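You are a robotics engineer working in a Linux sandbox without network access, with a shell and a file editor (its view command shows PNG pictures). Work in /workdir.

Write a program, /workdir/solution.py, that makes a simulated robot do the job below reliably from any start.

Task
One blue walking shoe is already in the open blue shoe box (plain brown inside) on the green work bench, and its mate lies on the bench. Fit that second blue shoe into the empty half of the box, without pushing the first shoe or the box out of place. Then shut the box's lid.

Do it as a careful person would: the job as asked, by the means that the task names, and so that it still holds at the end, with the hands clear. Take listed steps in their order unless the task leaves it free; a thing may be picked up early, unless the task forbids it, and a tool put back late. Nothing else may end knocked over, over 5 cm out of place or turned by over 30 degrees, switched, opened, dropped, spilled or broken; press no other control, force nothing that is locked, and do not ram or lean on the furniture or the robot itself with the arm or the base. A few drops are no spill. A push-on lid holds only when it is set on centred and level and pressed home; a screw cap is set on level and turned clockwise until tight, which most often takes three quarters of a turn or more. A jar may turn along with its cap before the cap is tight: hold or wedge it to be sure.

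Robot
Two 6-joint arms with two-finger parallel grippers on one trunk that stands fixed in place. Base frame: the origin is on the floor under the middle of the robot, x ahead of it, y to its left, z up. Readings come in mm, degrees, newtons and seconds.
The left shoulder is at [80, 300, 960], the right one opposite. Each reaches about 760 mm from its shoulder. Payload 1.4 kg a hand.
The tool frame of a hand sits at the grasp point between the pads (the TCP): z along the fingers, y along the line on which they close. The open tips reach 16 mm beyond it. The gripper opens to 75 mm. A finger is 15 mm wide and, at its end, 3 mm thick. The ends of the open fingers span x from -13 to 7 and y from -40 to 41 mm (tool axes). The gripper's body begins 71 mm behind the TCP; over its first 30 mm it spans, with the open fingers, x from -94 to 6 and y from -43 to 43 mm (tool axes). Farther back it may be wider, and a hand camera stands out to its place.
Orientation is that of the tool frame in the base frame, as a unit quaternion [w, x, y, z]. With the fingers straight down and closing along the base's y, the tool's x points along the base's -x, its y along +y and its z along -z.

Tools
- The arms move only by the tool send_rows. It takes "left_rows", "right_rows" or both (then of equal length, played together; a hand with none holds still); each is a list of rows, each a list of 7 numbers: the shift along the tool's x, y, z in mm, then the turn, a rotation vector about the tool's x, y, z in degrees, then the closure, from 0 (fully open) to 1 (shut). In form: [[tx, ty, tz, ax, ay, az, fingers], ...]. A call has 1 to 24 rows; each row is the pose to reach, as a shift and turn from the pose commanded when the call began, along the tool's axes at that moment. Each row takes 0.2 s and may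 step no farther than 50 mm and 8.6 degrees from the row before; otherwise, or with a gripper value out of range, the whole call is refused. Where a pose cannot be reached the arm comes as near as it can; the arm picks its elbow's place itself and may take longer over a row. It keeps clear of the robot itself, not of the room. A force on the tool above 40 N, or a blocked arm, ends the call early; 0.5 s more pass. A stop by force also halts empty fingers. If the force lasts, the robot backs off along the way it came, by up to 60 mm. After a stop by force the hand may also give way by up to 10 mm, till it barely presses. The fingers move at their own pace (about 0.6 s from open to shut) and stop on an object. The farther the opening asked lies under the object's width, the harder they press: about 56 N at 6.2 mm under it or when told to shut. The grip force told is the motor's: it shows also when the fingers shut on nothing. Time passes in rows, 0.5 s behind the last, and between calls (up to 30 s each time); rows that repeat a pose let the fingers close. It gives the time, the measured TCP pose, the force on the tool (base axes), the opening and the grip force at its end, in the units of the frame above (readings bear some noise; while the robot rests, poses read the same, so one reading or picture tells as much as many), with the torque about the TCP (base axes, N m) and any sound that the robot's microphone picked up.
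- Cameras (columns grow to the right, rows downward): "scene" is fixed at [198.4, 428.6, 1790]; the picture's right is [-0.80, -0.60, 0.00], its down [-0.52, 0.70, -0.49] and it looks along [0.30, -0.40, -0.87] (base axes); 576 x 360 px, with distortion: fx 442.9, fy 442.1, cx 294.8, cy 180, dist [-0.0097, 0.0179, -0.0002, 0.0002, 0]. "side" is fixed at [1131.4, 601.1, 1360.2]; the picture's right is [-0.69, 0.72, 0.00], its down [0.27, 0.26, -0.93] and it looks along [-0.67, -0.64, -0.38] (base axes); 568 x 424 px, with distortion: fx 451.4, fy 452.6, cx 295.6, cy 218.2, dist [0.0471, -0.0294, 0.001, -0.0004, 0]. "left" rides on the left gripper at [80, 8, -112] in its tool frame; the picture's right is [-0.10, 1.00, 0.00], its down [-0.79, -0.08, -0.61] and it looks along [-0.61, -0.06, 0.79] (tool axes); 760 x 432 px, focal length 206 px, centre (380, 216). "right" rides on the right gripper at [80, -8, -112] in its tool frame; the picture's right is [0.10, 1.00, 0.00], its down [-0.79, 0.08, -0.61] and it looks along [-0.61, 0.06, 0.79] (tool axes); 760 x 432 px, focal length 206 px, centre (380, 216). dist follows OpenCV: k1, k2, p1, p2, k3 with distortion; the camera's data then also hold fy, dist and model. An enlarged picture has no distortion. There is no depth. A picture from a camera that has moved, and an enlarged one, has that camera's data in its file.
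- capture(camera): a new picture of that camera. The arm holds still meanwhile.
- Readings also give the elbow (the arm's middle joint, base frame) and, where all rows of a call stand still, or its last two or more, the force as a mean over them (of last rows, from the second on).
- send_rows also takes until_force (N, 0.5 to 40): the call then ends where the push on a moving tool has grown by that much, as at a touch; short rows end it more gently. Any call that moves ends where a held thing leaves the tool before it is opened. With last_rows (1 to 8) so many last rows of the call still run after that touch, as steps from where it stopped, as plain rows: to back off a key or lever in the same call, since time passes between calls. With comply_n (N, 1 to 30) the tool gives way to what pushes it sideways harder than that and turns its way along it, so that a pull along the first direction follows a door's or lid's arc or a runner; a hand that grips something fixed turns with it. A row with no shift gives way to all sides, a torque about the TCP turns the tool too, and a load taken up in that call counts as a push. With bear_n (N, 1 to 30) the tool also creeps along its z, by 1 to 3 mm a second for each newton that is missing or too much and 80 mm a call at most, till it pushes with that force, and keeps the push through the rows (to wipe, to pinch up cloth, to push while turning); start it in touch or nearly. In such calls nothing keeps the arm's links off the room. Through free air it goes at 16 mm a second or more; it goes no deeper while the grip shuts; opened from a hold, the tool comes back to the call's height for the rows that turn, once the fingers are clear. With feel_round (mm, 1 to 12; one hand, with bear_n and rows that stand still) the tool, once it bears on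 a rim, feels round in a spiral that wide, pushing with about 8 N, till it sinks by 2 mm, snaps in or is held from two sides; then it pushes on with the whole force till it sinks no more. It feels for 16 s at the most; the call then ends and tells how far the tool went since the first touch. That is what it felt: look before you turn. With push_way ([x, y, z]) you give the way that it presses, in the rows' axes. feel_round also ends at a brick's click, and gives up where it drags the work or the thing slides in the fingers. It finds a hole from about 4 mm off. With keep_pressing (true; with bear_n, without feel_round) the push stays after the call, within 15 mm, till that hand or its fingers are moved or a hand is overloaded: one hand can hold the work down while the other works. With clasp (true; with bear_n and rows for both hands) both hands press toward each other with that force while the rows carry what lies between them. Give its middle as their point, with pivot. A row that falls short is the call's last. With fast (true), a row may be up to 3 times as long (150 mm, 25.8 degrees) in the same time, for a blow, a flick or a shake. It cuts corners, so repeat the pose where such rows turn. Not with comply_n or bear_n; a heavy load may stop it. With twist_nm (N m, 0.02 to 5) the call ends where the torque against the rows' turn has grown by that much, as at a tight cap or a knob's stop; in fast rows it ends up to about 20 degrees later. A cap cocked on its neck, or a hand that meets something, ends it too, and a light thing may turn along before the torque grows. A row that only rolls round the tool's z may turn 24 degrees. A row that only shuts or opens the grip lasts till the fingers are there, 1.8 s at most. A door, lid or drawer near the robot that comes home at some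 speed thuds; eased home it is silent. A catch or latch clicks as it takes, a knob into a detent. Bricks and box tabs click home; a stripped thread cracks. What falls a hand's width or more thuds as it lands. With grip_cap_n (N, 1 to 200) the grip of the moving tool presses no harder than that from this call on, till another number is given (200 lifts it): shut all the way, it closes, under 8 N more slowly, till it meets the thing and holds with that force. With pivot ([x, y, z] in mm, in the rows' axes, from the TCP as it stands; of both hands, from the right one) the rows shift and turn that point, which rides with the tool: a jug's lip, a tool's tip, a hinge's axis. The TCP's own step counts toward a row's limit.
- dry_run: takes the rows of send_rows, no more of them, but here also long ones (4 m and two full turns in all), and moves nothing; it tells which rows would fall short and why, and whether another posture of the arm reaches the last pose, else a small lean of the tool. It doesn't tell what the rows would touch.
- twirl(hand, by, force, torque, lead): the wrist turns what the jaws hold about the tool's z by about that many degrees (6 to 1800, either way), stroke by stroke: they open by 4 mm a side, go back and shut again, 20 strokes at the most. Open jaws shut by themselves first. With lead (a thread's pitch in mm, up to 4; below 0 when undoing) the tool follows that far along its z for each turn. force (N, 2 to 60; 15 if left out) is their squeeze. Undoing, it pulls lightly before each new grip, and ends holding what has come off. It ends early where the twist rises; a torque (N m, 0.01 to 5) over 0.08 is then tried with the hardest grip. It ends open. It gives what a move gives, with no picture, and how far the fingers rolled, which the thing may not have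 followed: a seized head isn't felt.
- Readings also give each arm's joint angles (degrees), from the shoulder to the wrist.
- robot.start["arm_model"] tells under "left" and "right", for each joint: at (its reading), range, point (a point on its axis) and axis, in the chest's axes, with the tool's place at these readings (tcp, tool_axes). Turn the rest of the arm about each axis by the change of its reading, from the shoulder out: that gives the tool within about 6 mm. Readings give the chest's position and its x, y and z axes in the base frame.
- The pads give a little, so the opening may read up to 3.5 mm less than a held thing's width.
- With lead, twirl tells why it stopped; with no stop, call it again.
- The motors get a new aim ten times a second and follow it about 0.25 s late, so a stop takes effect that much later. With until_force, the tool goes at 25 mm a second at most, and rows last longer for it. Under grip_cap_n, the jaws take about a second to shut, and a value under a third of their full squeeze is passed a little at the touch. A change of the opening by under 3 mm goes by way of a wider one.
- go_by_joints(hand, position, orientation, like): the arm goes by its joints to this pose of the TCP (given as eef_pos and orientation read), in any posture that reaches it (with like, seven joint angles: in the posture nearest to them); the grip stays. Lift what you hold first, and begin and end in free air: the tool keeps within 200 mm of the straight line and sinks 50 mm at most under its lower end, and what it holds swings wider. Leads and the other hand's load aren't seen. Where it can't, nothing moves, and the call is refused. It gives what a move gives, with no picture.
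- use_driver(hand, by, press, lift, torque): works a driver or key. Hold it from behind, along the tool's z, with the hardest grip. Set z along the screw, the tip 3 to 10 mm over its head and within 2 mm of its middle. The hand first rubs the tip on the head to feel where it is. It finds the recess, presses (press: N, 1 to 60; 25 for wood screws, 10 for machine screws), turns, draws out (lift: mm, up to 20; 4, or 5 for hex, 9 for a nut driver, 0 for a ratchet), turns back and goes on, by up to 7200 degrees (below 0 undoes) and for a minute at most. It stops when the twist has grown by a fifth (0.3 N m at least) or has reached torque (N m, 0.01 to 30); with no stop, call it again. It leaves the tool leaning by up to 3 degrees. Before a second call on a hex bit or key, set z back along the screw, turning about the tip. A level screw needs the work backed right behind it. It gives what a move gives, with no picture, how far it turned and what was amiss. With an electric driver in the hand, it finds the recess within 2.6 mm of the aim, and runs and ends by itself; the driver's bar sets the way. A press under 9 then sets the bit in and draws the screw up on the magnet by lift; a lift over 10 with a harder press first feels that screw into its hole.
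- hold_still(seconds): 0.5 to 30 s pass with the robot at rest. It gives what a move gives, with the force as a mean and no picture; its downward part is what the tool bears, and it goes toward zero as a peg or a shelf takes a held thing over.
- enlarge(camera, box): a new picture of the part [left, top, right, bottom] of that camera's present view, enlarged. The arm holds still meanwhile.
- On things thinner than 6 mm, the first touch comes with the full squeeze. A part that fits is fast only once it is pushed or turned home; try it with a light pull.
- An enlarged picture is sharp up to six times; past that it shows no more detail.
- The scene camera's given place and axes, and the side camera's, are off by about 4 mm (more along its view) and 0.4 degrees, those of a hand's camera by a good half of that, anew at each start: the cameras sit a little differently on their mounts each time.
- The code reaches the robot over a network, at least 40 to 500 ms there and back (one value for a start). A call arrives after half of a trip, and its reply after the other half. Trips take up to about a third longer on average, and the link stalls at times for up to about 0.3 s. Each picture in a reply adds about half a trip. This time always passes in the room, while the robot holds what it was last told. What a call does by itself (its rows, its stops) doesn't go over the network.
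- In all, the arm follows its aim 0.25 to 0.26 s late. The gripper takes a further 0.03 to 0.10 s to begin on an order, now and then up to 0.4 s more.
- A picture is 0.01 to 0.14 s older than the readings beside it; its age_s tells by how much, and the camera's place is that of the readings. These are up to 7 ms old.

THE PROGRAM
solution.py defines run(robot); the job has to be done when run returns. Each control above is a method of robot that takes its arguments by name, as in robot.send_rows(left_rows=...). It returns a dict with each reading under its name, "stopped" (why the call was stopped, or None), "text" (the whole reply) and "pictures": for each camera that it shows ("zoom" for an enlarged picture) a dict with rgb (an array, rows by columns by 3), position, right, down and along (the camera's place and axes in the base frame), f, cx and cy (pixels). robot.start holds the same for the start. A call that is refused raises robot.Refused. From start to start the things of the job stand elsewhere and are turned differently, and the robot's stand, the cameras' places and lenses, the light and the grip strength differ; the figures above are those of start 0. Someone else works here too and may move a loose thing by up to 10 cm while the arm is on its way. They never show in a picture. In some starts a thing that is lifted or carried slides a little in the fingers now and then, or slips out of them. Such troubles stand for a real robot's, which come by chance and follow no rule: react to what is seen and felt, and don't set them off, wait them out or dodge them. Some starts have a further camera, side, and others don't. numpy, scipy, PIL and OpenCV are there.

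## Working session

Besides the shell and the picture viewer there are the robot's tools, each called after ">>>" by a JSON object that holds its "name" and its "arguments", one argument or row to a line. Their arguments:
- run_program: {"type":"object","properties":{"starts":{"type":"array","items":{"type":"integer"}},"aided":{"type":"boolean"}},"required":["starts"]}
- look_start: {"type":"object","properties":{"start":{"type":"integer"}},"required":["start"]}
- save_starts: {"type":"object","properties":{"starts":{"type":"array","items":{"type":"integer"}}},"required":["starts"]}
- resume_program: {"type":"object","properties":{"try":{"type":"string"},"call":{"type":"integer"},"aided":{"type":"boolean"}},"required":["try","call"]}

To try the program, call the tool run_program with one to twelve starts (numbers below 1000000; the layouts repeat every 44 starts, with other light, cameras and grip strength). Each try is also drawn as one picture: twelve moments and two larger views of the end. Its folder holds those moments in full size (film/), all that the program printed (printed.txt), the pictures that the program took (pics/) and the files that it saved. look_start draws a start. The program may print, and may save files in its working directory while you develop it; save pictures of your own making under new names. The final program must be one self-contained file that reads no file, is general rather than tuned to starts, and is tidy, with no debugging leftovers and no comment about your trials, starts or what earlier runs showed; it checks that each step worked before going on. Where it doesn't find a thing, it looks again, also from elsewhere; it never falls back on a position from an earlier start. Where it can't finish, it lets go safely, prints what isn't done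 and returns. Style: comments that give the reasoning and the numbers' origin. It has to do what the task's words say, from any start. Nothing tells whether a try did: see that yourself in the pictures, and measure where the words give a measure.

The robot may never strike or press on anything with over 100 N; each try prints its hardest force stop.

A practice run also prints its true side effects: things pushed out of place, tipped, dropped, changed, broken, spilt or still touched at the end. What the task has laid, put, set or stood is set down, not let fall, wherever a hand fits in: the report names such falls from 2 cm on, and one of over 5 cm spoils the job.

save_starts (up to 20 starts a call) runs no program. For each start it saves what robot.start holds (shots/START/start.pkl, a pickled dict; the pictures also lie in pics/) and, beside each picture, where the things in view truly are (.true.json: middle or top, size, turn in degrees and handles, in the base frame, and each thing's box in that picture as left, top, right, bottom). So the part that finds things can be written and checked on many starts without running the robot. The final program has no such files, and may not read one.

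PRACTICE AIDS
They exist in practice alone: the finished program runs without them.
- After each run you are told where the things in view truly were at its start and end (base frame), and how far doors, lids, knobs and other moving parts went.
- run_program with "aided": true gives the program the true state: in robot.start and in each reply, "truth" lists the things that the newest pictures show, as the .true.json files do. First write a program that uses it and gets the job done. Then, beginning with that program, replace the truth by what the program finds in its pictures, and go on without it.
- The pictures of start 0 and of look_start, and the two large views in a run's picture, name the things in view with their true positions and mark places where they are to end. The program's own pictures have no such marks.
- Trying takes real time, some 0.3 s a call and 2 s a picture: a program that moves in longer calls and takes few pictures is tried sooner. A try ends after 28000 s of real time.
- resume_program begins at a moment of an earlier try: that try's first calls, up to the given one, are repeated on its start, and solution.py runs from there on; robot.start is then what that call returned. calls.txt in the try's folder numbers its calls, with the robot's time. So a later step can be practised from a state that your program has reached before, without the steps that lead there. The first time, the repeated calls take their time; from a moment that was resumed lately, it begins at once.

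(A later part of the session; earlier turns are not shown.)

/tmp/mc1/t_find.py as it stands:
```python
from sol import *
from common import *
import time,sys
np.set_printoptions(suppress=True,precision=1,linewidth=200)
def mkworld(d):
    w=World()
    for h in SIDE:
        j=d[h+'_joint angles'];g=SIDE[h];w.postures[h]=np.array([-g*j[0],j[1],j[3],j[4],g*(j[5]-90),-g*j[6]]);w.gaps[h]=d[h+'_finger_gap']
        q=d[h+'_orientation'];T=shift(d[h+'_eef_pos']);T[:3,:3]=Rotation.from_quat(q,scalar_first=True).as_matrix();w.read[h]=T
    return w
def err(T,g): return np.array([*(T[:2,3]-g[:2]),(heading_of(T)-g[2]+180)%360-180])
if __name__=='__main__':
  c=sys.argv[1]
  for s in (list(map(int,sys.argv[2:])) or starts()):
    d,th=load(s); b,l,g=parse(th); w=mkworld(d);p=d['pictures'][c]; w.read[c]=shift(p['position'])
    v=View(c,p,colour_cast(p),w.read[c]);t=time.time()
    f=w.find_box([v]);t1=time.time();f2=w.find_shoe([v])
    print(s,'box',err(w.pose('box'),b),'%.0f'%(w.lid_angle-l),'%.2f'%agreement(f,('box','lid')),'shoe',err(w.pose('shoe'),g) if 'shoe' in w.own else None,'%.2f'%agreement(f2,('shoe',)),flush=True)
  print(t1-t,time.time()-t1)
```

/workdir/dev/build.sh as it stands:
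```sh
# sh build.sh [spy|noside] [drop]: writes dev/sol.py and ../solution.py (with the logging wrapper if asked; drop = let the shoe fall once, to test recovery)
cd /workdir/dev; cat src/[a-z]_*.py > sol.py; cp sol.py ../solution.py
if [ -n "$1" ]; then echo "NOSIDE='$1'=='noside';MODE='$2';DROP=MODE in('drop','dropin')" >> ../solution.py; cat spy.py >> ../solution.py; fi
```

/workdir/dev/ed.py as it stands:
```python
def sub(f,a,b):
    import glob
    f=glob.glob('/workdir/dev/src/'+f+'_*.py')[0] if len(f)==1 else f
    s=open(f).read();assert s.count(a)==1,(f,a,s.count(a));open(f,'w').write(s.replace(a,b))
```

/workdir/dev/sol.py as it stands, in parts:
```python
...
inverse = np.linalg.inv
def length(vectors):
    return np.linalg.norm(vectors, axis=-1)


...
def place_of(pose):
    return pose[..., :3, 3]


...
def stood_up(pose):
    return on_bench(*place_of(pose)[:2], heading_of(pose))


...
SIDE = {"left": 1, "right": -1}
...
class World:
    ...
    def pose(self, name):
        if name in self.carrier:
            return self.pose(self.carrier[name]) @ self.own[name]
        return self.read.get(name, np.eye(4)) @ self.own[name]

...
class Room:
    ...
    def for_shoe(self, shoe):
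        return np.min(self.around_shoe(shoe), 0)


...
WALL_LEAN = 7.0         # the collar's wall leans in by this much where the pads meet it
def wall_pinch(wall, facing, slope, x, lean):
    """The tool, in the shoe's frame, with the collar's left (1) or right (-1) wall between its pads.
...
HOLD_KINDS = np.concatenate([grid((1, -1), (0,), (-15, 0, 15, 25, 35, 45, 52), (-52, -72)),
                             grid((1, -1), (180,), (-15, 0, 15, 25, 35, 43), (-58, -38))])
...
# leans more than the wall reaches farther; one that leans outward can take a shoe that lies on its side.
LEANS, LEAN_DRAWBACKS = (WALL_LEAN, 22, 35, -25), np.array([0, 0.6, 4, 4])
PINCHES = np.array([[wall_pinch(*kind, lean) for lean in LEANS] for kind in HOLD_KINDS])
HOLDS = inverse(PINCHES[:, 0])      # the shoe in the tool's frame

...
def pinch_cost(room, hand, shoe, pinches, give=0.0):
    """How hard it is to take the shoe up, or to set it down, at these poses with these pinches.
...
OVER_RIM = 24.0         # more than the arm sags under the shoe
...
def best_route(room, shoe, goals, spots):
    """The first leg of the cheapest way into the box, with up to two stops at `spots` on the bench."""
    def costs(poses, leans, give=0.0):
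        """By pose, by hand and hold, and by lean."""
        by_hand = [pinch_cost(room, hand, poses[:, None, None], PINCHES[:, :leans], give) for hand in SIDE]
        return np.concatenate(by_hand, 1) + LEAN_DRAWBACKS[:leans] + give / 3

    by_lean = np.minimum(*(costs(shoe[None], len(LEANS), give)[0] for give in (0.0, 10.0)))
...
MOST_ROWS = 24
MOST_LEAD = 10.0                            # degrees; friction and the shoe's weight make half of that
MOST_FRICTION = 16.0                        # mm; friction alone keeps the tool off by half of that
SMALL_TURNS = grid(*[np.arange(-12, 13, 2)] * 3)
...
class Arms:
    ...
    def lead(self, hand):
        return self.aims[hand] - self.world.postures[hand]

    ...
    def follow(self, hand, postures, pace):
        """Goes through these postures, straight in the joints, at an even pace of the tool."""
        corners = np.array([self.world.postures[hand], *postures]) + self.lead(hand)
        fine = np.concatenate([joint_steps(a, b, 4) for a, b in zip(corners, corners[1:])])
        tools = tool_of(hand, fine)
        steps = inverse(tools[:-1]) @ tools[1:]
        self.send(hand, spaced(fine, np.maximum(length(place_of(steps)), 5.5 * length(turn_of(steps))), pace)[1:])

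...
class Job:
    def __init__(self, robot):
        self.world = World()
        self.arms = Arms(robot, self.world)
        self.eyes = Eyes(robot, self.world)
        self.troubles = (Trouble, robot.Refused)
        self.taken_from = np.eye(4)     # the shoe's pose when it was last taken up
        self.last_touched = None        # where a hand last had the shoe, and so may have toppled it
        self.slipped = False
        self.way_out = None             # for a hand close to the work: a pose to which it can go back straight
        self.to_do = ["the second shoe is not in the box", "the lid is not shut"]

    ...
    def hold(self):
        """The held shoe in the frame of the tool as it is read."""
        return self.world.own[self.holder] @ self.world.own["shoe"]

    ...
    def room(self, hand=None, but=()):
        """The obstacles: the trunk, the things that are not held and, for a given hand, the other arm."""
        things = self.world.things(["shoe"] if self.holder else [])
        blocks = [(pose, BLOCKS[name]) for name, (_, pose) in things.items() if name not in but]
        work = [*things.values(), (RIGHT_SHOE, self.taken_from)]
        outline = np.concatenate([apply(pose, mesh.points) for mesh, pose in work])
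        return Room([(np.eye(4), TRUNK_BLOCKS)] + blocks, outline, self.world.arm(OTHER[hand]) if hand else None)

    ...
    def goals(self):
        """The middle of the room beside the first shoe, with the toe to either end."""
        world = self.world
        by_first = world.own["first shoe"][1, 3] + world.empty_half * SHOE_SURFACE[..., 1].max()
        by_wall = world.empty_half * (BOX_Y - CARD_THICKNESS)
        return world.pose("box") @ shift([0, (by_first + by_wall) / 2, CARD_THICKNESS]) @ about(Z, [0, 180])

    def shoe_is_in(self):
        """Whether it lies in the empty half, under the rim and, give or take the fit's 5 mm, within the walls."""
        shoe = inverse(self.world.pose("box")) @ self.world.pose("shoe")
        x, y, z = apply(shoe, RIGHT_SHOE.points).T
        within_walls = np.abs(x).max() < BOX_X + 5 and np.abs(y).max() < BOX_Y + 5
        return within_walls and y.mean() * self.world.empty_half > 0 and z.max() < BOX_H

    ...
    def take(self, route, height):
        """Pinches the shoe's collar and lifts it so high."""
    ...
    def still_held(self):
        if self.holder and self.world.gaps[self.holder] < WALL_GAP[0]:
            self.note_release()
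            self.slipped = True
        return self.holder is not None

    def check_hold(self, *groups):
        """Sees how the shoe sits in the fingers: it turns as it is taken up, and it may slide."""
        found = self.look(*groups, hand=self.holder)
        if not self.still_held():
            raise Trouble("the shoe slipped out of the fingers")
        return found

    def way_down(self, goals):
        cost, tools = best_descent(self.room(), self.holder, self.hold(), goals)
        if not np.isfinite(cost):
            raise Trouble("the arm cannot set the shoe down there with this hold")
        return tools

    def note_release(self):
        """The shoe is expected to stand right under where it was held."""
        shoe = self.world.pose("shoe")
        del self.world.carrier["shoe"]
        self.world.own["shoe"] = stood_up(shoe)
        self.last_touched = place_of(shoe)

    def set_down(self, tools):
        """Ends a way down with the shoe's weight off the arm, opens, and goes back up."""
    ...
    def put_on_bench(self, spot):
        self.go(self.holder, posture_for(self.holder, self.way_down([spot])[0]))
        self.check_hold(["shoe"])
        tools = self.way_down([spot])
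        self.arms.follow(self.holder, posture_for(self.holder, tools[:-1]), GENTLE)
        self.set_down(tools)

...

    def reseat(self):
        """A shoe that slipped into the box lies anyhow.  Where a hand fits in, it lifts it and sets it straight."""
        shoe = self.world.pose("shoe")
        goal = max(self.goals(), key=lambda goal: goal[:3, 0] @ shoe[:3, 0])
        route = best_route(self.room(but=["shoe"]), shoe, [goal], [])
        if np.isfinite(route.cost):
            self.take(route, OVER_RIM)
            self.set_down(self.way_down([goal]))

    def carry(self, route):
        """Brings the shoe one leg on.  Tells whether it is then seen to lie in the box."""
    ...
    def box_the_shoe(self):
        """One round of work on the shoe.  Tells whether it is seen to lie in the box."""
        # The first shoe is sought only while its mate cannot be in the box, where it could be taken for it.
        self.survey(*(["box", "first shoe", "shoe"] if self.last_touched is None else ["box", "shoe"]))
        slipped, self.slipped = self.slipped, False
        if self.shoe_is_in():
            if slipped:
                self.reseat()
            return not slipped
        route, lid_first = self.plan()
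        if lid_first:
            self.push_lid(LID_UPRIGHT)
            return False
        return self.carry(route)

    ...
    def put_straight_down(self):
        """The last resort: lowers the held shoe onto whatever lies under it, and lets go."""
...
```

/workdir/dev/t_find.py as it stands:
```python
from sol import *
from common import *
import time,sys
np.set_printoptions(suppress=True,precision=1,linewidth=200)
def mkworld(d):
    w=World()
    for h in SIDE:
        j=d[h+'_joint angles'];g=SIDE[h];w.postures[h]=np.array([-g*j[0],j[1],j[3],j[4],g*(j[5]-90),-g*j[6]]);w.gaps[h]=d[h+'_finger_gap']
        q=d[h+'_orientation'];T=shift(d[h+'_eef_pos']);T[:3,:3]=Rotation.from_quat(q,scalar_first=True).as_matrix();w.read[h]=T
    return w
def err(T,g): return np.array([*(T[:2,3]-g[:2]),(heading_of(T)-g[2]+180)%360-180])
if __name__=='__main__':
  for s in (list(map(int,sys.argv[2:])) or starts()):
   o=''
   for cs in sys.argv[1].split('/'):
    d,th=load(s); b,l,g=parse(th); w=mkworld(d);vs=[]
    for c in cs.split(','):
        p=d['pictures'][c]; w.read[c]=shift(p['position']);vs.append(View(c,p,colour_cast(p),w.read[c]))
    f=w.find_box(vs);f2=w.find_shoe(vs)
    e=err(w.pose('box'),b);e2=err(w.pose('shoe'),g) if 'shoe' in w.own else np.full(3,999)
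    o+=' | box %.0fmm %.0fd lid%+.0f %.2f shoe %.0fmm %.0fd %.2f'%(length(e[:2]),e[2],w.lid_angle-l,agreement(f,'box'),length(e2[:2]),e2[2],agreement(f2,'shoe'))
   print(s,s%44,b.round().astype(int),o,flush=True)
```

```bash
cd /workdir/dev; cat src/d_vision.py
```

```text
# ---------------------------------------------------------------------------------------------
# Pictures, and the outlines that things ought to have in them
# ---------------------------------------------------------------------------------------------

def soft_step(value):
    return 0.5 + 0.5 * np.tanh(value)


def hues_of(rgb):
    """Logarithms of blue over red, green over red and brightness: shade changes only the last."""
    logs = np.log(cv2.GaussianBlur(rgb.astype(np.float32), (0, 0), 0.8) + 10)
    return np.dstack([logs[..., 2] - logs[..., 0], logs[..., 1] - logs[..., 0], logs.mean(2)])


def colour_cast(picture):
    """A camera's tint, from the floor, walls and robot that fill the lighter half of a whole picture."""
    hues = hues_of(picture["rgb"])[::4, ::4].reshape(-1, 3)
    light = hues[hues[:, 2] > np.median(hues[:, 2])]
    # They are white to beige, so the bluer of them are taken; the limits guard against a view full of wood.
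    return np.clip(np.percentile(light, 65, axis=0), [-0.22, -0.08, 0], [0.08, 0.06, 0])


class View:
    """One picture, free of distortion, with maps of how blue and how card-like its pixels are."""

    def __init__(self, camera, picture, cast, carrier):
        self.camera, self.focal = camera, picture["f"]
        self.centre = np.array([picture["cx"], picture["cy"]]) - 0.5
        pose = shift(picture["position"])
        pose[:3, :3] = Rotation.from_matrix(np.c_[picture["right"], picture["down"], picture["along"]]).as_matrix()
        self.pose, self.mount = pose, inverse(carrier) @ pose
        rgb = np.ascontiguousarray(picture["rgb"])
        if picture.get("dist") is not None:
            lens, ideal = ([[self.focal, 0, self.centre[0]], [0, fy, self.centre[1]], [0, 0, 1]]
                           for fy in (picture["fy"], self.focal))
            rgb = cv2.undistort(rgb, np.array(lens), np.array(picture["dist"], float), None, np.array(ideal))
        self.size = np.array(rgb.shape[1::-1])
        blue_red, green_red, light = np.moveaxis(hues_of(rgb) - cast, -1, 0)
        # Against the cast, blue things lie near +0.45 in blue over red; card near -0.28, and near -0.11
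        # in green over red, where the bench is over 0 and wood under -0.25.
        blue = soft_step((blue_red - 0.2) / 0.09)
        card = soft_step((-0.09 - blue_red) / 0.06) * soft_step((0.11 - np.abs(green_red + 0.12)) / 0.03)
        self.maps = np.dstack([blue, card, blue_red, 1.5 * green_red, 0.5 * light]).astype(np.float32)

    @property
    def eye(self):
        return place_of(self.pose)

    def depth(self, points):
        return (points - self.eye) @ self.pose[:3, 2]

    def project(self, points):
        local = (points - self.eye) @ self.pose[:3, :3]
        return self.centre + self.focal * local[..., :2] / np.maximum(local[..., 2:], 1)

    def rays(self, pixels):
        return np.c_[(pixels - self.centre) / self.focal, np.ones(len(pixels))] @ self.pose[:3, :3].T

    def shows(self, pixels, border=6):
        return ((pixels > border) & (pixels < self.size - border)).all(-1)

    def sample(self, pixels):
        pixels = np.clip(pixels, -9, 9999).astype(np.float32)
        return np.dstack([cv2.remap(self.maps[..., part], pixels, None, cv2.INTER_LINEAR,
                                    borderMode=cv2.BORDER_REPLICATE) for part in (slice(0, 2), slice(2, 5))])


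def first_hits(eye, rays, things):
    """The depth at which each ray first meets one of the (mesh, pose) pairs, and the look there."""
    depths, looks = np.full(len(rays), np.inf), np.full(len(rays), UNKNOWN)
    rays = rays.astype(np.float32)
    for mesh, pose in things:
        a, b, c = (apply(pose, mesh.points) - eye).astype(np.float32)[mesh.faces.T]
        normal = np.cross(b - a, c - a)
        offset = (normal * a).sum(1)
        inside = np.ones((len(rays), len(a)), bool)
        for p, q in ((a, b), (b, c), (c, a)):
            inside &= rays @ (np.cross(p, q - p).T * np.sign(offset)) > 0
        ray, face = np.nonzero(inside)
        depth = offset[face] / (rays[ray] * normal[face]).sum(1)
        np.minimum.at(depths, ray, depth)
        nearest = depth <= depths[ray]
        looks[ray[nearest]] = np.where(offset < 0, mesh.front, mesh.back)[face[nearest]]
    return depths, looks


def ball_hits(eye, rays, balls):
    """The depth at which each ray first meets a ball, leaving out those of the camera's own mount."""
    balls = balls[length(balls[:, :3] - eye) > balls[:, 3] + 25]
    centres = balls[:, :3] - eye
    along = (rays / length(rays)[:, None]) @ centres.T
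    reach = balls[:, 3] + 0.008 * length(centres)       # a fixed camera sees the arm a little off
    hit = (along > 0) & ((centres ** 2).sum(1) - along ** 2 < reach ** 2)
    return np.where(hit, along - balls[:, 3], np.inf).min(1, initial=np.inf) / length(rays)


def outline_of(view, mesh, pose, things, spacing, aside):
    """Points on the visible edges of a thing: their places, their normals in the picture, and the
    looks that lie so many pixels to either side."""
    points = apply(pose, mesh.points)
    a, b, c = points[mesh.faces.T]
    looks = np.where((np.cross(b - a, c - a) * (a - view.eye)).sum(1) < 0, mesh.front, mesh.back)
    one, other = mesh.beside.T
    first, last = points[mesh.edges[(one == other) | (looks[one] != looks[other])].T]
    # Cut the edges into short pieces, then keep those that fall at even steps in the picture.
    pieces = np.ceil(length(last - first) / 3).astype(int)
    edge = np.repeat(np.arange(len(pieces)), pieces)
    step = ((last - first) / pieces[:, None])[edge]
    places = first[edge] + step * (np.arange(len(edge)) - (np.cumsum(pieces) - pieces)[edge] + 0.5)[:, None]
    pixels = view.project(places)
    tangents = view.project(places + step) - pixels
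    spans = length(tangents) * (view.shows(pixels) & (view.depth(places) > 25))
    keep = np.diff(np.floor(np.cumsum(spans) / spacing), prepend=0) > 0
    places, pixels = places[keep], pixels[keep]
    normals = tangents[keep, ::-1] * [1, -1] / spans[keep, None]
    rays = view.rays(np.concatenate([pixels, pixels - aside * normals, pixels + aside * normals]))
    depths, sides = (part.reshape(3, -1) for part in first_hits(view.eye, rays, things))
    keep = (depths[0] > view.depth(places) - 3) & ((sides[1] != sides[2]) | (sides[1] == CARD))
    return places[keep], normals[keep], sides[1:, keep].T


def edge_evidence(before, after, sides):
    """From 0 to 1: how well pairs of samples, a row for each edge point, show the expected edge."""
    change = after - before
    contrast = np.tanh((change[..., 2:] ** 2).sum(-1) / 0.15 ** 2)      # a 15 % step stands out of the grain

    def toward(look):
        return ((sides[:, 1] == look).astype(np.float32) - (sides[:, 0] == look))[:, None]

    card = np.where(sides[:, :1] == CARD, before[..., 1], 1) * np.where(sides[:, 1:] == CARD, after[..., 1], 1)
    # Blue is rare in the room, and so the best sign; a white edge is the weakest.
    return np.select(
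        [toward(BLUE) != 0, (sides == CARD).any(1)[:, None], toward(WHITE) != 0],
        [np.clip(1.4 * toward(BLUE) * change[..., 0], 0, 1), 0.9 * card * contrast,
         0.6 * contrast * (toward(WHITE) * change[..., 4] > 0) * (1 - np.abs(change[..., 0]))])


# ---------------------------------------------------------------------------------------------
# What is where
# ---------------------------------------------------------------------------------------------

MESHES = {"box": BOX, "lid": LID, "first shoe": LEFT_SHOE, "shoe": RIGHT_SHOE}
BOX_PARTS = ("box", "lid", "first shoe")
CAMERAS = ("scene", "side", "left", "right")

# How far each part may be from where it is thought to be: three shifts and three turns, in its axes.
# For cameras and hands these are the robot's stated errors; for things, about a step of their search.
SPREADS = {
    "scene": (4, 4, 4, 0.25, 0.25, 0.25), "side": (4, 4, 4, 0.25, 0.25, 0.25),
    "left": (4, 4, 4, 2.8, 2.8, 2.8), "right": (4, 4, 4, 2.8, 2.8, 2.8),
    "box": (8, 8, 0, 0, 0, 2.5), "lid": (0, 0, 0, 3, 0, 0),
    "first shoe": (3, 3, 0, 0, 0, 1), "shoe": (8, 8, 0, 0, 0, 4)}
HELD_SPREAD = (4, 3, 4, 5, 5, 5)
TOPPLED_SPREAD = (8, 8, 8, 10, 6, 6)
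TOPPLED_TURNS = np.array([about(Z, heading) @ about(Y, pitch) @ about(X, roll)
                          for heading, pitch, roll in grid(range(0, 360, 15), (-22, 0, 22), range(-98, 99, 28))])
BENCH_CELLS = np.arange(100, 950, 10), np.arange(-750, 750, 10)     # x and y of all that the arms reach


def nudge(six):
    return shift(six[:3]) @ turn(six[3:])


class World:
    """The poses of things, hands and cameras, each in the frame of what carries it.

    A hand's or a fixed camera's own pose is its error against its reading.
    """

    def __init__(self):
        self.read = {}          # tool poses and fixed cameras' places as the robot tells them
        self.postures, self.gaps = {}, {}
        self.own = {name: np.eye(4) for name in CAMERAS}
        # The box is first sought as an open one with a shoe in it; lid and shoe are then fitted in turn.
        self.own.update({"lid": lid_frame(np.eye(4), LID_OPEN), "first shoe": IN_BOX[0]})
        self.carrier = {"lid": "box", "first shoe": "box"}
        self.inside = self.bare = None      # see map_bench
        self.random = np.random.default_rng(0)

    def pose(self, name):
        if name in self.carrier:
            return self.pose(self.carrier[name]) @ self.own[name]
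        return self.read.get(name, np.eye(4)) @ self.own[name]

    def things(self, but=()):
        """The mesh and the pose of each thing that has been found."""
        known = [name for name in MESHES if name in self.own and self.carrier.get(name, name) in self.own]
        return {name: (MESHES[name], self.pose(name)) for name in known if name not in but}

    @property
    def lid_angle(self):
        return (np.degrees(np.arctan2(self.own["lid"][1, 2], self.own["lid"][1, 1])) + 90) % 360 - 90

    @lid_angle.setter
    def lid_angle(self, angle):
        self.own["lid"] = lid_frame(np.eye(4), angle)

    @property
    def empty_half(self):
        """The sign of y, in the box's frame, of the half that the first shoe leaves free."""
        return -np.sign(self.own["first shoe"][1, 3])

    def arm(self, hand):
        return arm_balls(hand, self.postures[hand], self.gaps[hand])

    def robot(self):
        """Both arms' balls, with those of the hands where the hands truly are."""
        parts = []
        for hand in SIDE:
            balls = moved_balls(self.pose(hand), hand_balls(hand, self.gaps[hand]))
            parts += [balls, self.arm(hand)[len(balls):]]
        return np.concatenate(parts)

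    def aim(self, views):
        for view in views:
            view.pose = self.pose(view.camera) @ view.mount

    def spread(self, name):
        if name == "shoe" and name in self.carrier:
            return HELD_SPREAD
        if name == "shoe" and tilt_of(self.own[name]) > 0.01:
            return TOPPLED_SPREAD
        return SPREADS[name]

    def edges(self, views):
        """For each view and thing: its visible edge points in its own frame, normals and sides."""
        self.aim(views)
        things, robot = self.things(), self.robot()
        for view, (name, (mesh, pose)) in itertools.product(views, things.items()):
            places, normals, sides = outline_of(view, mesh, pose, things.values(), 7, 1.5)
            seen = ball_hits(view.eye, view.rays(view.project(places)), robot) > view.depth(places)
            if seen.any():
                yield view, name, apply(inverse(pose), places[seen]), normals[seen], sides[seen]

    def fit(self, views):
        """Moves things, hands and cameras till the outlines lie on the edges in all the pictures.

        Gives, for each camera and thing, the evidence at each point of the outline that is in view.
        """
        cameras = sorted({view.camera for view in views})
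        names = cameras + list(self.things())
        spreads = np.array([self.spread(name) for name in names], float)
        free = spreads > 0
        owner = np.nonzero(free)[0]
        expected = {name: np.eye(4) if name in cameras else self.own[name] for name in names}

        def adopt(unknowns):
            """The unknowns count in spreads.  A held shoe turns about the pinch."""
            moves = np.zeros_like(spreads)
            moves[free] = unknowns * spreads[free]
            for name, move in zip(names, map(nudge, moves)):
                self.own[name] = move @ expected[name] if self.carrier.get(name) in SIDE else expected[name] @ move
            self.aim(views)

        def across(unknowns):
            adopt(unknowns)
            return np.concatenate([(view.project(apply(self.pose(name), places)) * normals).sum(1)
                                   for view, name, places, normals, _ in edges])

        unknowns = np.zeros(len(owner))
        # Each round looks for the edges within fewer pixels of the outlines.  Within a round, the pull of
        # an edge fades over a distance that shrinks from a wide to a narrow part of the spreads.
        for reach, wide, narrow in ((60, 0.6, 0.25), (36, 0.35, 0.12), (16, 0.12, 0.03), (9, 0.03, 0.01)):
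            adopt(unknowns)
            edges = list(self.edges(views))
            if not edges:
                return {}
            offsets = np.arange(-reach, reach + 1.0)
            evidence, blur = [], []
            for view, name, places, normals, sides in edges:
                places = apply(self.pose(name), places)
                steps = np.arange(-reach - 1.5, reach + 2)[:, None]
                strip = view.sample(view.project(places)[:, None] + steps * normals[:, None])
                evidence.append(edge_evidence(strip[:, :-3], strip[:, 3:], sides))
                blur.append(np.hypot(1.0, view.focal / view.depth(places)))     # a pixel, and 1 mm of shape
            evidence, blur = np.concatenate(evidence), np.concatenate(blur)
            here = across(unknowns)
            slopes = np.stack([across(unknowns + 0.01 * one) - here for one in np.eye(len(owner))], 1) / 0.01
            change = np.zeros(len(owner))
            if reach > 30:
                for index, name in enumerate(names):
                    if name in SIDE:
                        change[owner == index] = self.best_guess(evidence, slopes[:, owner == index], wide / 0.6)
            for scale in np.geomspace(wide, narrow, 7):
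                sigma = np.hypot(scale * length(slopes), blur)[:, None]
                nearby = evidence * np.exp(-0.5 * ((offsets - (slopes @ change)[:, None]) / sigma) ** 2)
                mass = nearby.sum(1) + 1e-9
                # Neighbouring points err alike, so each counts as a third of a measurement.
                weighted = slopes.T * (mass / (mass + 0.6) / sigma[:, 0] ** 2 / 3)
                change = np.linalg.solve(weighted @ slopes + np.eye(len(owner)),
                                         weighted @ (nearby @ offsets / mass) - unknowns)
            unknowns = unknowns + change
        adopt(unknowns)
        found, ends = {}, np.cumsum([len(edge[2]) for edge in edges])
        for (view, name, *_), part in zip(edges, np.split(nearby.max(1), ends)):
            found[view.camera, name] = np.r_[found.get((view.camera, name), []), part]
        return found

    def best_guess(self, evidence, slopes, scale):
        """A hand may be off so far that edges get mixed up, so many guesses at its error are tried."""
        moved = np.flatnonzero(length(slopes) > 0.5)
        table = ndimage.gaussian_filter1d(ndimage.maximum_filter1d(evidence[moved], 5, axis=1), 2.5, axis=1)
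        table[:, [0, -1]] = table.mean(1, keepdims=True)
        best = np.zeros((1, slopes.shape[1]))
        for step in (1.0, 0.35, 0.15):
            guesses = self.random.choice(best, 1200) + scale * step * self.random.normal(size=(1200, best.shape[1]))
            columns = np.rint(slopes[moved] @ guesses.T + table.shape[1] // 2).clip(0, table.shape[1] - 1)
            score = np.take_along_axis(table, columns.astype(int), 1).sum(0) - (guesses ** 2).sum(1)
            best = guesses[np.argsort(-score)[:20]]
        return best[0]

    def in_sight(self, view, points, robot, but=()):
        """Which points a view shows, with the things and these balls of the robot in its way."""
        pixels = view.project(points)
        rays, depths = view.rays(pixels), view.depth(points)
        nearest, _ = first_hits(view.eye, rays, self.things(but).values())
        return view.shows(pixels) & (depths > 0) & (depths < np.minimum(nearest, ball_hits(view.eye, rays, robot)))

    def hiding(self, view, but):
        """Coarse maps of a view: the depth of what is known to be there, and where that is blue."""
        columns, rows = np.meshgrid(*(np.arange(2, size, 4) for size in view.size))
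        rays = view.rays(np.c_[columns.ravel(), rows.ravel()])
        depths, looks = first_hits(view.eye, rays, self.things(but).values())
        depths = np.minimum(depths, ball_hits(view.eye, rays, self.robot()))
        blue = cv2.dilate((looks == BLUE).reshape(rows.shape).astype(np.uint8), np.ones((3, 3), np.uint8))
        return depths.reshape(rows.shape), blue > 0

    def sweep(self, view, parts, turns, places, but):
        """Scores of a group of (mesh, pose) parts, for each of these turns at each of these places."""
        hidden_from, taken = self.hiding(view, but)
        scores = np.zeros((len(turns), len(places)))
        # An outline changes little with the place, so one serves all places that lie in much the same direction.
        size = 0.3 * length(places.mean(0) - view.eye)
        cells = np.unique(np.floor(places / size), axis=0, return_inverse=True)[1].ravel()
        for cell, (index, turned) in itertools.product(np.unique(cells), enumerate(turns)):
            members = np.flatnonzero((cells == cell) & view.shows(view.project(places)) & (view.depth(places) > 80))
            if not len(members):
                continue
            middle = places[members].mean(0)
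            mm = view.focal / view.depth(middle)
            things = [(mesh, shift(middle) @ turned @ pose) for mesh, pose in parts]
            outlines = [outline_of(view, mesh, pose, things, 16 * mm, 8 * mm) for mesh, pose in things]
            points, normals, sides = map(np.concatenate, zip(*outlines))
            if not len(points):
                continue
            points = points[:, None] + places[members] - middle
            pixels = view.project(points)
            aside = 8 * mm * normals[:, None]       # half a step of the places
            evidence = edge_evidence(view.sample(pixels - aside), view.sample(pixels + aside), sides)
            column, row = np.moveaxis(np.clip(pixels // 4, 0, np.array(taken.shape[::-1]) - 1).astype(int), -1, 0)
            seen = view.shows(pixels) & (view.depth(points) < hidden_from[row, column] + 15) & ~taken[row, column]
            scores[index, members] = ((evidence - 0.15) * seen).sum(0)      # less what clutter gives by chance
        return scores

    def candidates(self, views, parts, turns, places, but, count):
        """The best few poses of a sweep through all views, no two of them alike."""
        self.aim(views)
        scores = np.zeros((len(turns), len(places)))
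        for view in views:
            scores += self.sweep(view, parts, turns, places, but)
        for _ in range(count):
            index, place = np.unravel_index(np.argmax(scores), scores.shape)
            if scores[index, place] <= 0:
                return
            yield shift(places[place]) @ turns[index]
            alike = length(turn_of(inverse(turns[index]) @ turns)) < 25
            scores[np.ix_(alike, length(places - places[place]) < 45)] = 0

    def best_fit(self, views, name, poses, judged):
        """Fits from each of these poses of a thing, and from its last, and keeps the fit that explains most edges."""
        before, best = dict(self.own), (-np.inf, dict(self.own), {})
        for pose in list(poses) + ([before[name]] if name in before else []):
            self.own = {**before, name: pose}
            found = self.fit(views)
            score = sum((part - 0.3).sum() for (_, thing), part in found.items() if thing in judged)
            if score > best[0]:
                best = score, self.own, found
        self.own = best[1]
        return best[2]

    def find_box(self, views):
        """Searches all the bench within the arms' reach for the box."""
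        places = grid(np.arange(280, 860, 16), np.arange(-560, 560, 16), [BENCH_Z])
        parts = [(BOX, np.eye(4)), (LID, self.own["lid"]), (LEFT_SHOE, self.own["first shoe"])]
        poses = self.candidates(views, parts, about(Z, np.arange(0, 360, 6)), places, BOX_PARTS, 4)
        return self.best_fit(views, "box", poses, BOX_PARTS)

    def find_first_shoe(self, views):
        return self.best_fit(views, "first shoe", IN_BOX, ["first shoe"])

    def find_shoe(self, views):
        """Searches the bench and the box's empty half for the loose shoe, standing on its sole."""
        places = grid(np.arange(220, 860, 10), np.arange(-700, 700, 10), [BENCH_Z])
        x, y, _ = apply(inverse(self.pose("box")), places).T
        beside_box = (np.abs(x) > BOX_X + 25) | (np.abs(y) > BOX_Y + 25)
        places = places[beside_box | (np.hypot(x, y - self.empty_half * BOX_Y / 2) < 30)]
        turns = about(Z, np.arange(0, 360, 10))
        poses = self.candidates(views, [(RIGHT_SHOE, np.eye(4))], turns, places, ["shoe"], 4)
        return self.best_fit(views, "shoe", poses, ["shoe"])

    def find_toppled_shoe(self, views, near):
        """Searches round a place, on the box too, for the shoe lying any way up."""
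        places = grid(*(near[:2, None] + np.arange(-204, 205, 12)), BENCH_Z + np.arange(38, 150, 14))
        # So many turns can be tried only at the few places that lie amid blue which nothing else explains.
        self.aim(views)
        blueness = np.zeros(len(places))
        for view in views:
            blue = view.maps[2::4, 2::4, 0] * ~self.hiding(view, ["shoe"])[1]
            blue = ndimage.gaussian_filter(blue, 10 * view.focal / max(view.depth(near), 200), mode="constant")
            blueness += np.sqrt(ndimage.map_coordinates(blue, (view.project(places).T[::-1] - 2) / 4, order=1))
        places = places[np.argsort(-blueness)[:700]]
        poses = self.candidates(views, [(RIGHT_SHOE, shift(-SHOE_MIDDLE))], TOPPLED_TURNS, places, ["shoe"], 10)
        return self.best_fit(views, "shoe", [pose @ shift(-SHOE_MIDDLE) for pose in poses], ["shoe"])

    def find_lid(self, views):
        """Searches the lid's whole swing for it."""
        box = self.pose("box")
        lids = lid_frame(box, np.arange(0, LID_OPEN + 1, 3))
        hinge = place_of(lids[:1])
        poses = self.candidates(views, [(LID, np.eye(4))], shift(-hinge) @ lids, hinge, ["lid"], 3)
        return self.best_fit(views, "lid", [inverse(box) @ pose for pose in poses], MESHES)

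    def map_bench(self, view):
        """Maps how far each cell lies inside the bench's edge, and whether it is bare."""
        self.aim([view])
        points, shape = grid(*BENCH_CELLS, [BENCH_Z]), (len(BENCH_CELLS[0]), len(BENCH_CELLS[1]))
        hidden = ndimage.binary_dilation(~self.in_sight(view, points, self.robot()).reshape(shape), iterations=2)
        pixels = view.project(points)
        blue_red, green_red = np.moveaxis(view.sample(pixels.reshape(*shape, 2))[..., 2:4] / [1, 1.5], -1, 0)
        green = ndimage.median_filter(green_red - np.maximum(blue_red, 0), 3) > 0.025
        # The top is convex, so it goes on behind the work wherever there is green all round.
        known = np.argwhere(ndimage.binary_opening(green & ~hidden, np.ones((4, 4))))
        feet = [apply(self.pose("box"), BOX.points), apply(self.pose("shoe"), 0.7 * SHOE_SURFACE[0])]
        hull = cv2.convexHull(np.concatenate([known, *map(bench_cell, feet)])[:, ::-1].astype(np.int32))
        top = cv2.fillConvexPoly(np.zeros(shape, np.uint8), hull, 1) > 0
        self.inside = 10 * (ndimage.distance_transform_edt(top) - ndimage.distance_transform_edt(~top))
        self.bare = 1.0 * (top & (green | hidden))


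def bench_cell(points):
    return (points[..., :2] - [BENCH_CELLS[0][0], BENCH_CELLS[1][0]]) / 10


def read_map(bench_map, points):
    return ndimage.map_coordinates(bench_map, np.moveaxis(bench_cell(points), -1, 0), order=1, mode="nearest")


def agreement(found, name):
    """The mean evidence along a thing's outlines; little if too little of them is in view.

    Something unknown may stand before one camera, so the best one's word alone counts nearly as much.
    A wall seen edge-on gives no evidence, so what the box carries may speak for it too.
    """
    best = 0.0
    for things in ([name], BOX_PARTS if name == "box" else []):
        parts = [np.concatenate([[], *(found.get((camera, thing), []) for thing in things)]) for camera in CAMERAS]
        together = np.concatenate(parts)
        best = max(best, together.sum() / max(len(together), 40),
                   *(part.sum() / max(len(part), 60) - 0.15 for part in parts))
    return best
```

```bash
cd /workdir/dev; cat sim.py; echo ------; cat mc.py; echo -----; ls /workdir; ls /workdir/runs 2>/dev/null | tail -20
```

```text
"""Kinematic dry test of the whole job with perfect vision."""
import sol
from sol import *
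from common import *
from t_find import mkworld
import sys,time
np.set_printoptions(suppress=True,precision=0,linewidth=200)
EASED=WayFinder.eased
def kind_of(p):
    k,l=np.argwhere(np.abs(PINCHES-p).max((2,3))<1e-6)[0];return str(HOLD_KINDS[k].astype(int).tolist()+[LEANS[l]]).replace(' ','')
class R:
    class Refused(Exception): pass
def sim(d,b,l,g,edge,verbose=False):
    r=R();r.start=d;J=Job(r);w=J.world;w.own['box']=on_bench(*b);w.lid_angle=l;w.own['first shoe']=shift([3,53,4]);w.own['shoe']=on_bench(*g);ev=[];top=[0]
    def send(hand,aims):
        J.arms.aims[hand]=w.postures[hand]=aims[-1];w.read[hand]=tool_of(hand,aims[-1]);w.gaps[hand]=max(J.arms.gaps[hand],4.5)
        if J.holder: top[0]=max(top[0],height_of(tool_of(hand,aims)@J.hold()).max())
        if verbose and len(aims)>9: print(hand,len(aims),*aims[::max(1,len(aims)//4)])
    J.arms.send=send;J.arms.rest=lambda *a:None
    J.look=lambda *a,**k:{('scene',n):np.ones(50) for n in MESHES}
    J.eyes.whole=lambda c:[None];J.eyes.close_ups=lambda *a:[None]
    P=grid(*BENCH_CELLS,[0]);w.map_bench=lambda v:0;w.inside=np.minimum((P-edge[0])@edge[1]-15,P[:,1]+600).reshape(len(BENCH_CELLS[0]),-1);w.bare=1.*(w.inside>0)
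    w.find_lid=lambda *a:J.look()
    for n in('take','put_on_bench','put_in_box','push_lid'):
        def f(*a,n=n,o=getattr(J,n)): ev.append(a[0].hand[0]+kind_of(a[0].pinch) if n=='take' else n[7:]);return o(*a)
        setattr(J,n,f)
    def eased(f,way,m):
        o=EASED(f,way,m);fine=spaced(o,travel(o[:-1],o[1:]),5);G=f.gaps(fine);n=len(G)
        if J.holder: G=G[:-2]
        E=f.at_ends[:len(G)];far=travel(fine[:,None],f.ends).min(1)>90
        G=G[1:];k=(n-3)//2+1
        if J.holder: G=np.delete(G,k-1,0)
        if m<30 or (far.any() and G[:,far].min()<22): ev.append('{m%d %s%.0f@%d}'%(m,'L' if J.holder else '',G[:,far].min(initial=99),G[:,far].min(1,initial=99).argmin()))
        return o
    WayFinder.eased=eased
    sol.print=lambda s:ev.append('!'+s[18:]);sol.ROUNDS=5;t=time.time()
    try: J.persist(J.box_the_shoe);J.persist(J.shut_the_lid);ev.append('OK')
    except Trouble as e: ev.append('FAIL '+str(e))
    return ' '.join(ev)+' top %.0f %.0fs'%(top[0],time.time()-t)
def edge_of(s,b,g):
    dr=([t for f in glob.glob(f'/workdir/shots/{s}/pics/*.true.json') for t in json.load(open(f))['things'] if 'drawer' in t['name']]+[dict(handles=[[min(b[0]-200,g[0]-110),0,0]],axis=[-1,0,0])])[0]
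    return np.array(dr['handles'][0]),-np.array(dr['axis'])
if __name__=='__main__':
  for s in (list(map(int,sys.argv[1:])) or starts()):
    d,th=load(s); b,l,g=parse(th);print(s,sim(d,b,l,g,edge_of(s,b,g),len(sys.argv)==2),flush=True)
------
"""Kinematic test with the shoe moved by 6-10 cm: mc.py seed0 seed1"""
from sim import *
def case(k):
    rng=np.random.default_rng(k);s=k%32
    d,th=load(s);b,l,g=parse(th);e=edge_of(s,b,g);box=on_bench(*b)
    while True:
        a=rng.uniform(0,6.283);r=rng.uniform(60,100);h=g+[r*np.cos(a),r*np.sin(a),rng.uniform(-15,15)]
        B=moved_balls(on_bench(*h),SHOE_BALLS)
        if (block_gaps(B[:,:3],box,WALL_BLOCKS)-B[:,3]).min()>8 and (np.r_[h[:2],0]-e[0])@e[1]>60 and B[:,0].max()<820: return d,b,l,h,e
if __name__=='__main__':
    ks=range(int(sys.argv[1]),int(sys.argv[2])) if len(sys.argv)==3 else map(int,sys.argv[1].split(','))
    for k in ks:
        c=case(k);print(k,k%32,c[1],c[3],sim(*c),flush=True)
-----
dev
pics
runs
shots
solution.py
start0
012_start29
012_start31
012_start44
012_start63
013_start51
013_start52
013_start53
013_start54
013_start55
013_start56
015_start352008
015_start572013
015_start748017
016_start51
016_start53
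016_start616014
016_start88002
017_start51
017_start616014
017_start88002
```

```bash
cd /workdir/dev; cp -r src /tmp/src_ctx5; python - <<'EOF'
from ed import sub
sub('g','''        self.slipped = False
''','')
sub('g','''            self.note_release()
            self.slipped = True
''','''            self.note_release()
''')
sub('g','''    def reseat(self):
        """A shoe that slipped into the box lies anyhow.  Where a hand fits in, it lifts it and sets it straight."""
        shoe = self.world.pose("shoe")
        goal = max(self.goals(), key=lambda goal: goal[:3, 0] @ shoe[:3, 0])
        route = best_route(self.room(but=["shoe"]), shoe, [goal], [])
        if np.isfinite(route.cost):
            self.take(route, OVER_RIM)
            self.set_down(self.way_down([goal]))

''','')
sub('g','''        slipped, self.slipped = self.slipped, False
        if self.shoe_is_in():
            if slipped:
                self.reseat()
            return not slipped
''','''        if self.shoe_is_in():
            return True
''')
sub('g','''        if not self.still_held():
            return
        spots = np.concatenate([[stood_up(self.taken_from)], self.spots()])
        cost = pinch_cost(self.room(), self.holder, spots, inverse(self.hold()))
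        cost += length(place_of(spots) - place_of(self.taken_from)) / 200
        for spot in spots[np.argsort(cost)[:4]]:
            with contextlib.suppress(*self.troubles):
                self.put_on_bench(spot)
            if not self.still_held():
                return
        self.put_straight_down()
''','''        # A shoe that has not come free of the box would drag the box along.
        if self.still_held() and self.room().for_shoe(self.world.pose("shoe")) > 0:
            self.put_back()
        if self.still_held():
            self.put_straight_down()

    def put_back(self):
        """Tries a few spots on the bench for the held shoe, first those near where it was taken up."""
        spots = np.concatenate([[stood_up(self.taken_from)], self.spots()])
        cost = pinch_cost(self.room(), self.holder, spots, inverse(self.hold()))
        cost += length(place_of(spots) - place_of(self.taken_from)) / 200
        for spot in spots[np.argsort(cost)[:4]]:
            if self.still_held():
                with contextlib.suppress(*self.troubles):
                    self.put_on_bench(spot)
''')
sub('f','''MOST_LEAD = 10.0                            # degrees; friction and the shoe's weight make half of that
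''','''FREE_LEAD, LOADED_LEAD = 2.0, 4.5           # degrees by which a joint trails its aim, without and with the shoe
MOST_LEAD = 10.0                            # a joint that trails so far is being held back
''')
sub('f','''        corners = np.array([self.world.postures[hand], *postures]) + self.lead(hand)
''','''        # More lead than friction and load explain comes from a touch; keeping it would only press harder.
        most = LOADED_LEAD if hand in self.world.carrier.values() else FREE_LEAD
        corners = [self.aims[hand], *(np.array(postures) + self.lead(hand).clip(-most, most))]
''')
sub('e','''LEANS, LEAN_DRAWBACKS = (WALL_LEAN, 22, 35, -25), np.array([0, 0.6, 4, 4])
PINCHES = np.array([[wall_pinch(*kind, lean) for lean in LEANS] for kind in HOLD_KINDS])
''','''LEANS = (WALL_LEAN, 22, 35, -25)
PINCHES = np.array([[wall_pinch(*kind, lean) for lean in LEANS] for kind in HOLD_KINDS])
# On its way down the inner finger brushes the collar if it leans far, or slopes far at the second x.
PINCH_DRAWBACKS = np.add.outer(np.isin(HOLD_KINDS[:, 3], (-72, -38)) * np.maximum(HOLD_KINDS[:, 2] - 25, 0) / 30,
                               [0, 0.6, 4, 4])
''')
sub('e','''        by_hand = [pinch_cost(room, hand, poses[:, None, None], PINCHES[:, :leans], give) for hand in SIDE]
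        return np.concatenate(by_hand, 1) + LEAN_DRAWBACKS[:leans] + give / 3
''','''        return np.concatenate([pinch_cost(room, hand, poses[:, None, None], PINCHES[:, :leans], give)
                               + PINCH_DRAWBACKS[:, :leans] + give / 3 for hand in SIDE], 1)
''')
EOF
sh build.sh; grep -n "slipped\|LEAN_DRAW\|reseat" sol.py
export OMP_NUM_THREADS=1 OPENBLAS_NUM_THREADS=1
(python sim.py $(seq 0 15) > /tmp/s1.txt 2>&1 & python sim.py $(seq 16 31) > /tmp/s2.txt 2>&1; wait); cat /tmp/s1.txt /tmp/s2.txt
```

```text
1529:            raise Trouble("the shoe slipped out of the fingers")
0 d r[1,180,43,-58,7.0] bench l[-1,0,45,-72,7.0] box {m22 L36@2} d OK top 364 32s
1 r[-1,180,43,-58,7.0] box d OK top 157 12s
2 r[1,180,15,-38,7.0] bench r[-1,0,45,-72,7.0] box {m22 L41@9} d OK top 284 33s
3 r[1,0,45,-72,7.0] box d OK top 155 19s
4 d r[1,180,15,-38,7.0] box {m22 L39@9} d OK top 363 36s
5 r[1,180,15,-38,7.0] box d OK top 154 14s
6 {m12 17@2} r[-1,0,45,-52,7.0] bench l[-1,0,35,-52,7.0] box {m22 L41@2} d OK top 250 47s
7 r[1,0,25,-72,7.0] box d OK top 154 13s
8 r[1,0,25,-72,7.0] box d OK top 154 12s
9 r[1,0,15,-72,7.0] box d OK top 154 15s
10 r[1,0,25,-72,7.0] box d OK top 154 14s
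11 r[1,0,15,-72,7.0] box d OK top 154 14s
12 r[1,0,25,-72,7.0] box d OK top 154 13s
13 r[1,180,43,-58,7.0] box d {m22 39@2} OK top 155 16s
14 r[1,0,25,-72,7.0] box d OK top 153 14s
15 r[-1,180,43,-58,7.0] box d OK top 157 14s
16 r[-1,0,0,-72,22] bench l[1,0,25,-72,7.0] box d OK top 153 22s
17 d r[1,180,15,-58,7.0] bench l[1,180,43,-58,7.0] box {m22 L39@9} d OK top 319 53s
18 r[1,0,15,-72,7.0] box d OK top 154 13s
19 d r[-1,0,15,-72,7.0] box {m22 L39@9} d OK top 363 25s
20 d r[1,180,43,-58,7.0] box {m22 L36@9} d OK top 362 36s
21 r[1,0,25,-52,7.0] bench l[1,0,25,-72,7.0] box d OK top 153 19s
22 r[-1,180,43,-58,7.0] box d OK top 158 16s
23 r[1,180,35,-58,7.0] box {m22 L40@9} d OK top 283 21s
24 r[-1,180,43,-38,7.0] box d OK top 154 13s
25 r[-1,180,43,-58,7.0] box d OK top 156 14s
26 r[-1,0,25,-52,7.0] box d OK top 158 15s
27 r[-1,0,45,-52,7.0] box {m22 L43@9} d OK top 286 24s
28 d r[-1,180,43,-58,7.0] bench {m22 L41@2} l[-1,0,35,-52,7.0] box d OK top 155 40s
29 r[1,180,43,-58,7.0] box d OK top 214 16s
30 r[-1,180,43,-58,7.0] bench l[-1,0,45,-72,7.0] box d OK top 211 45s
31 r[1,0,35,-72,7.0] box d OK top 154 11s
```

```bash
cd /workdir/dev; sh build.sh spy
```

```text
(no output)
```

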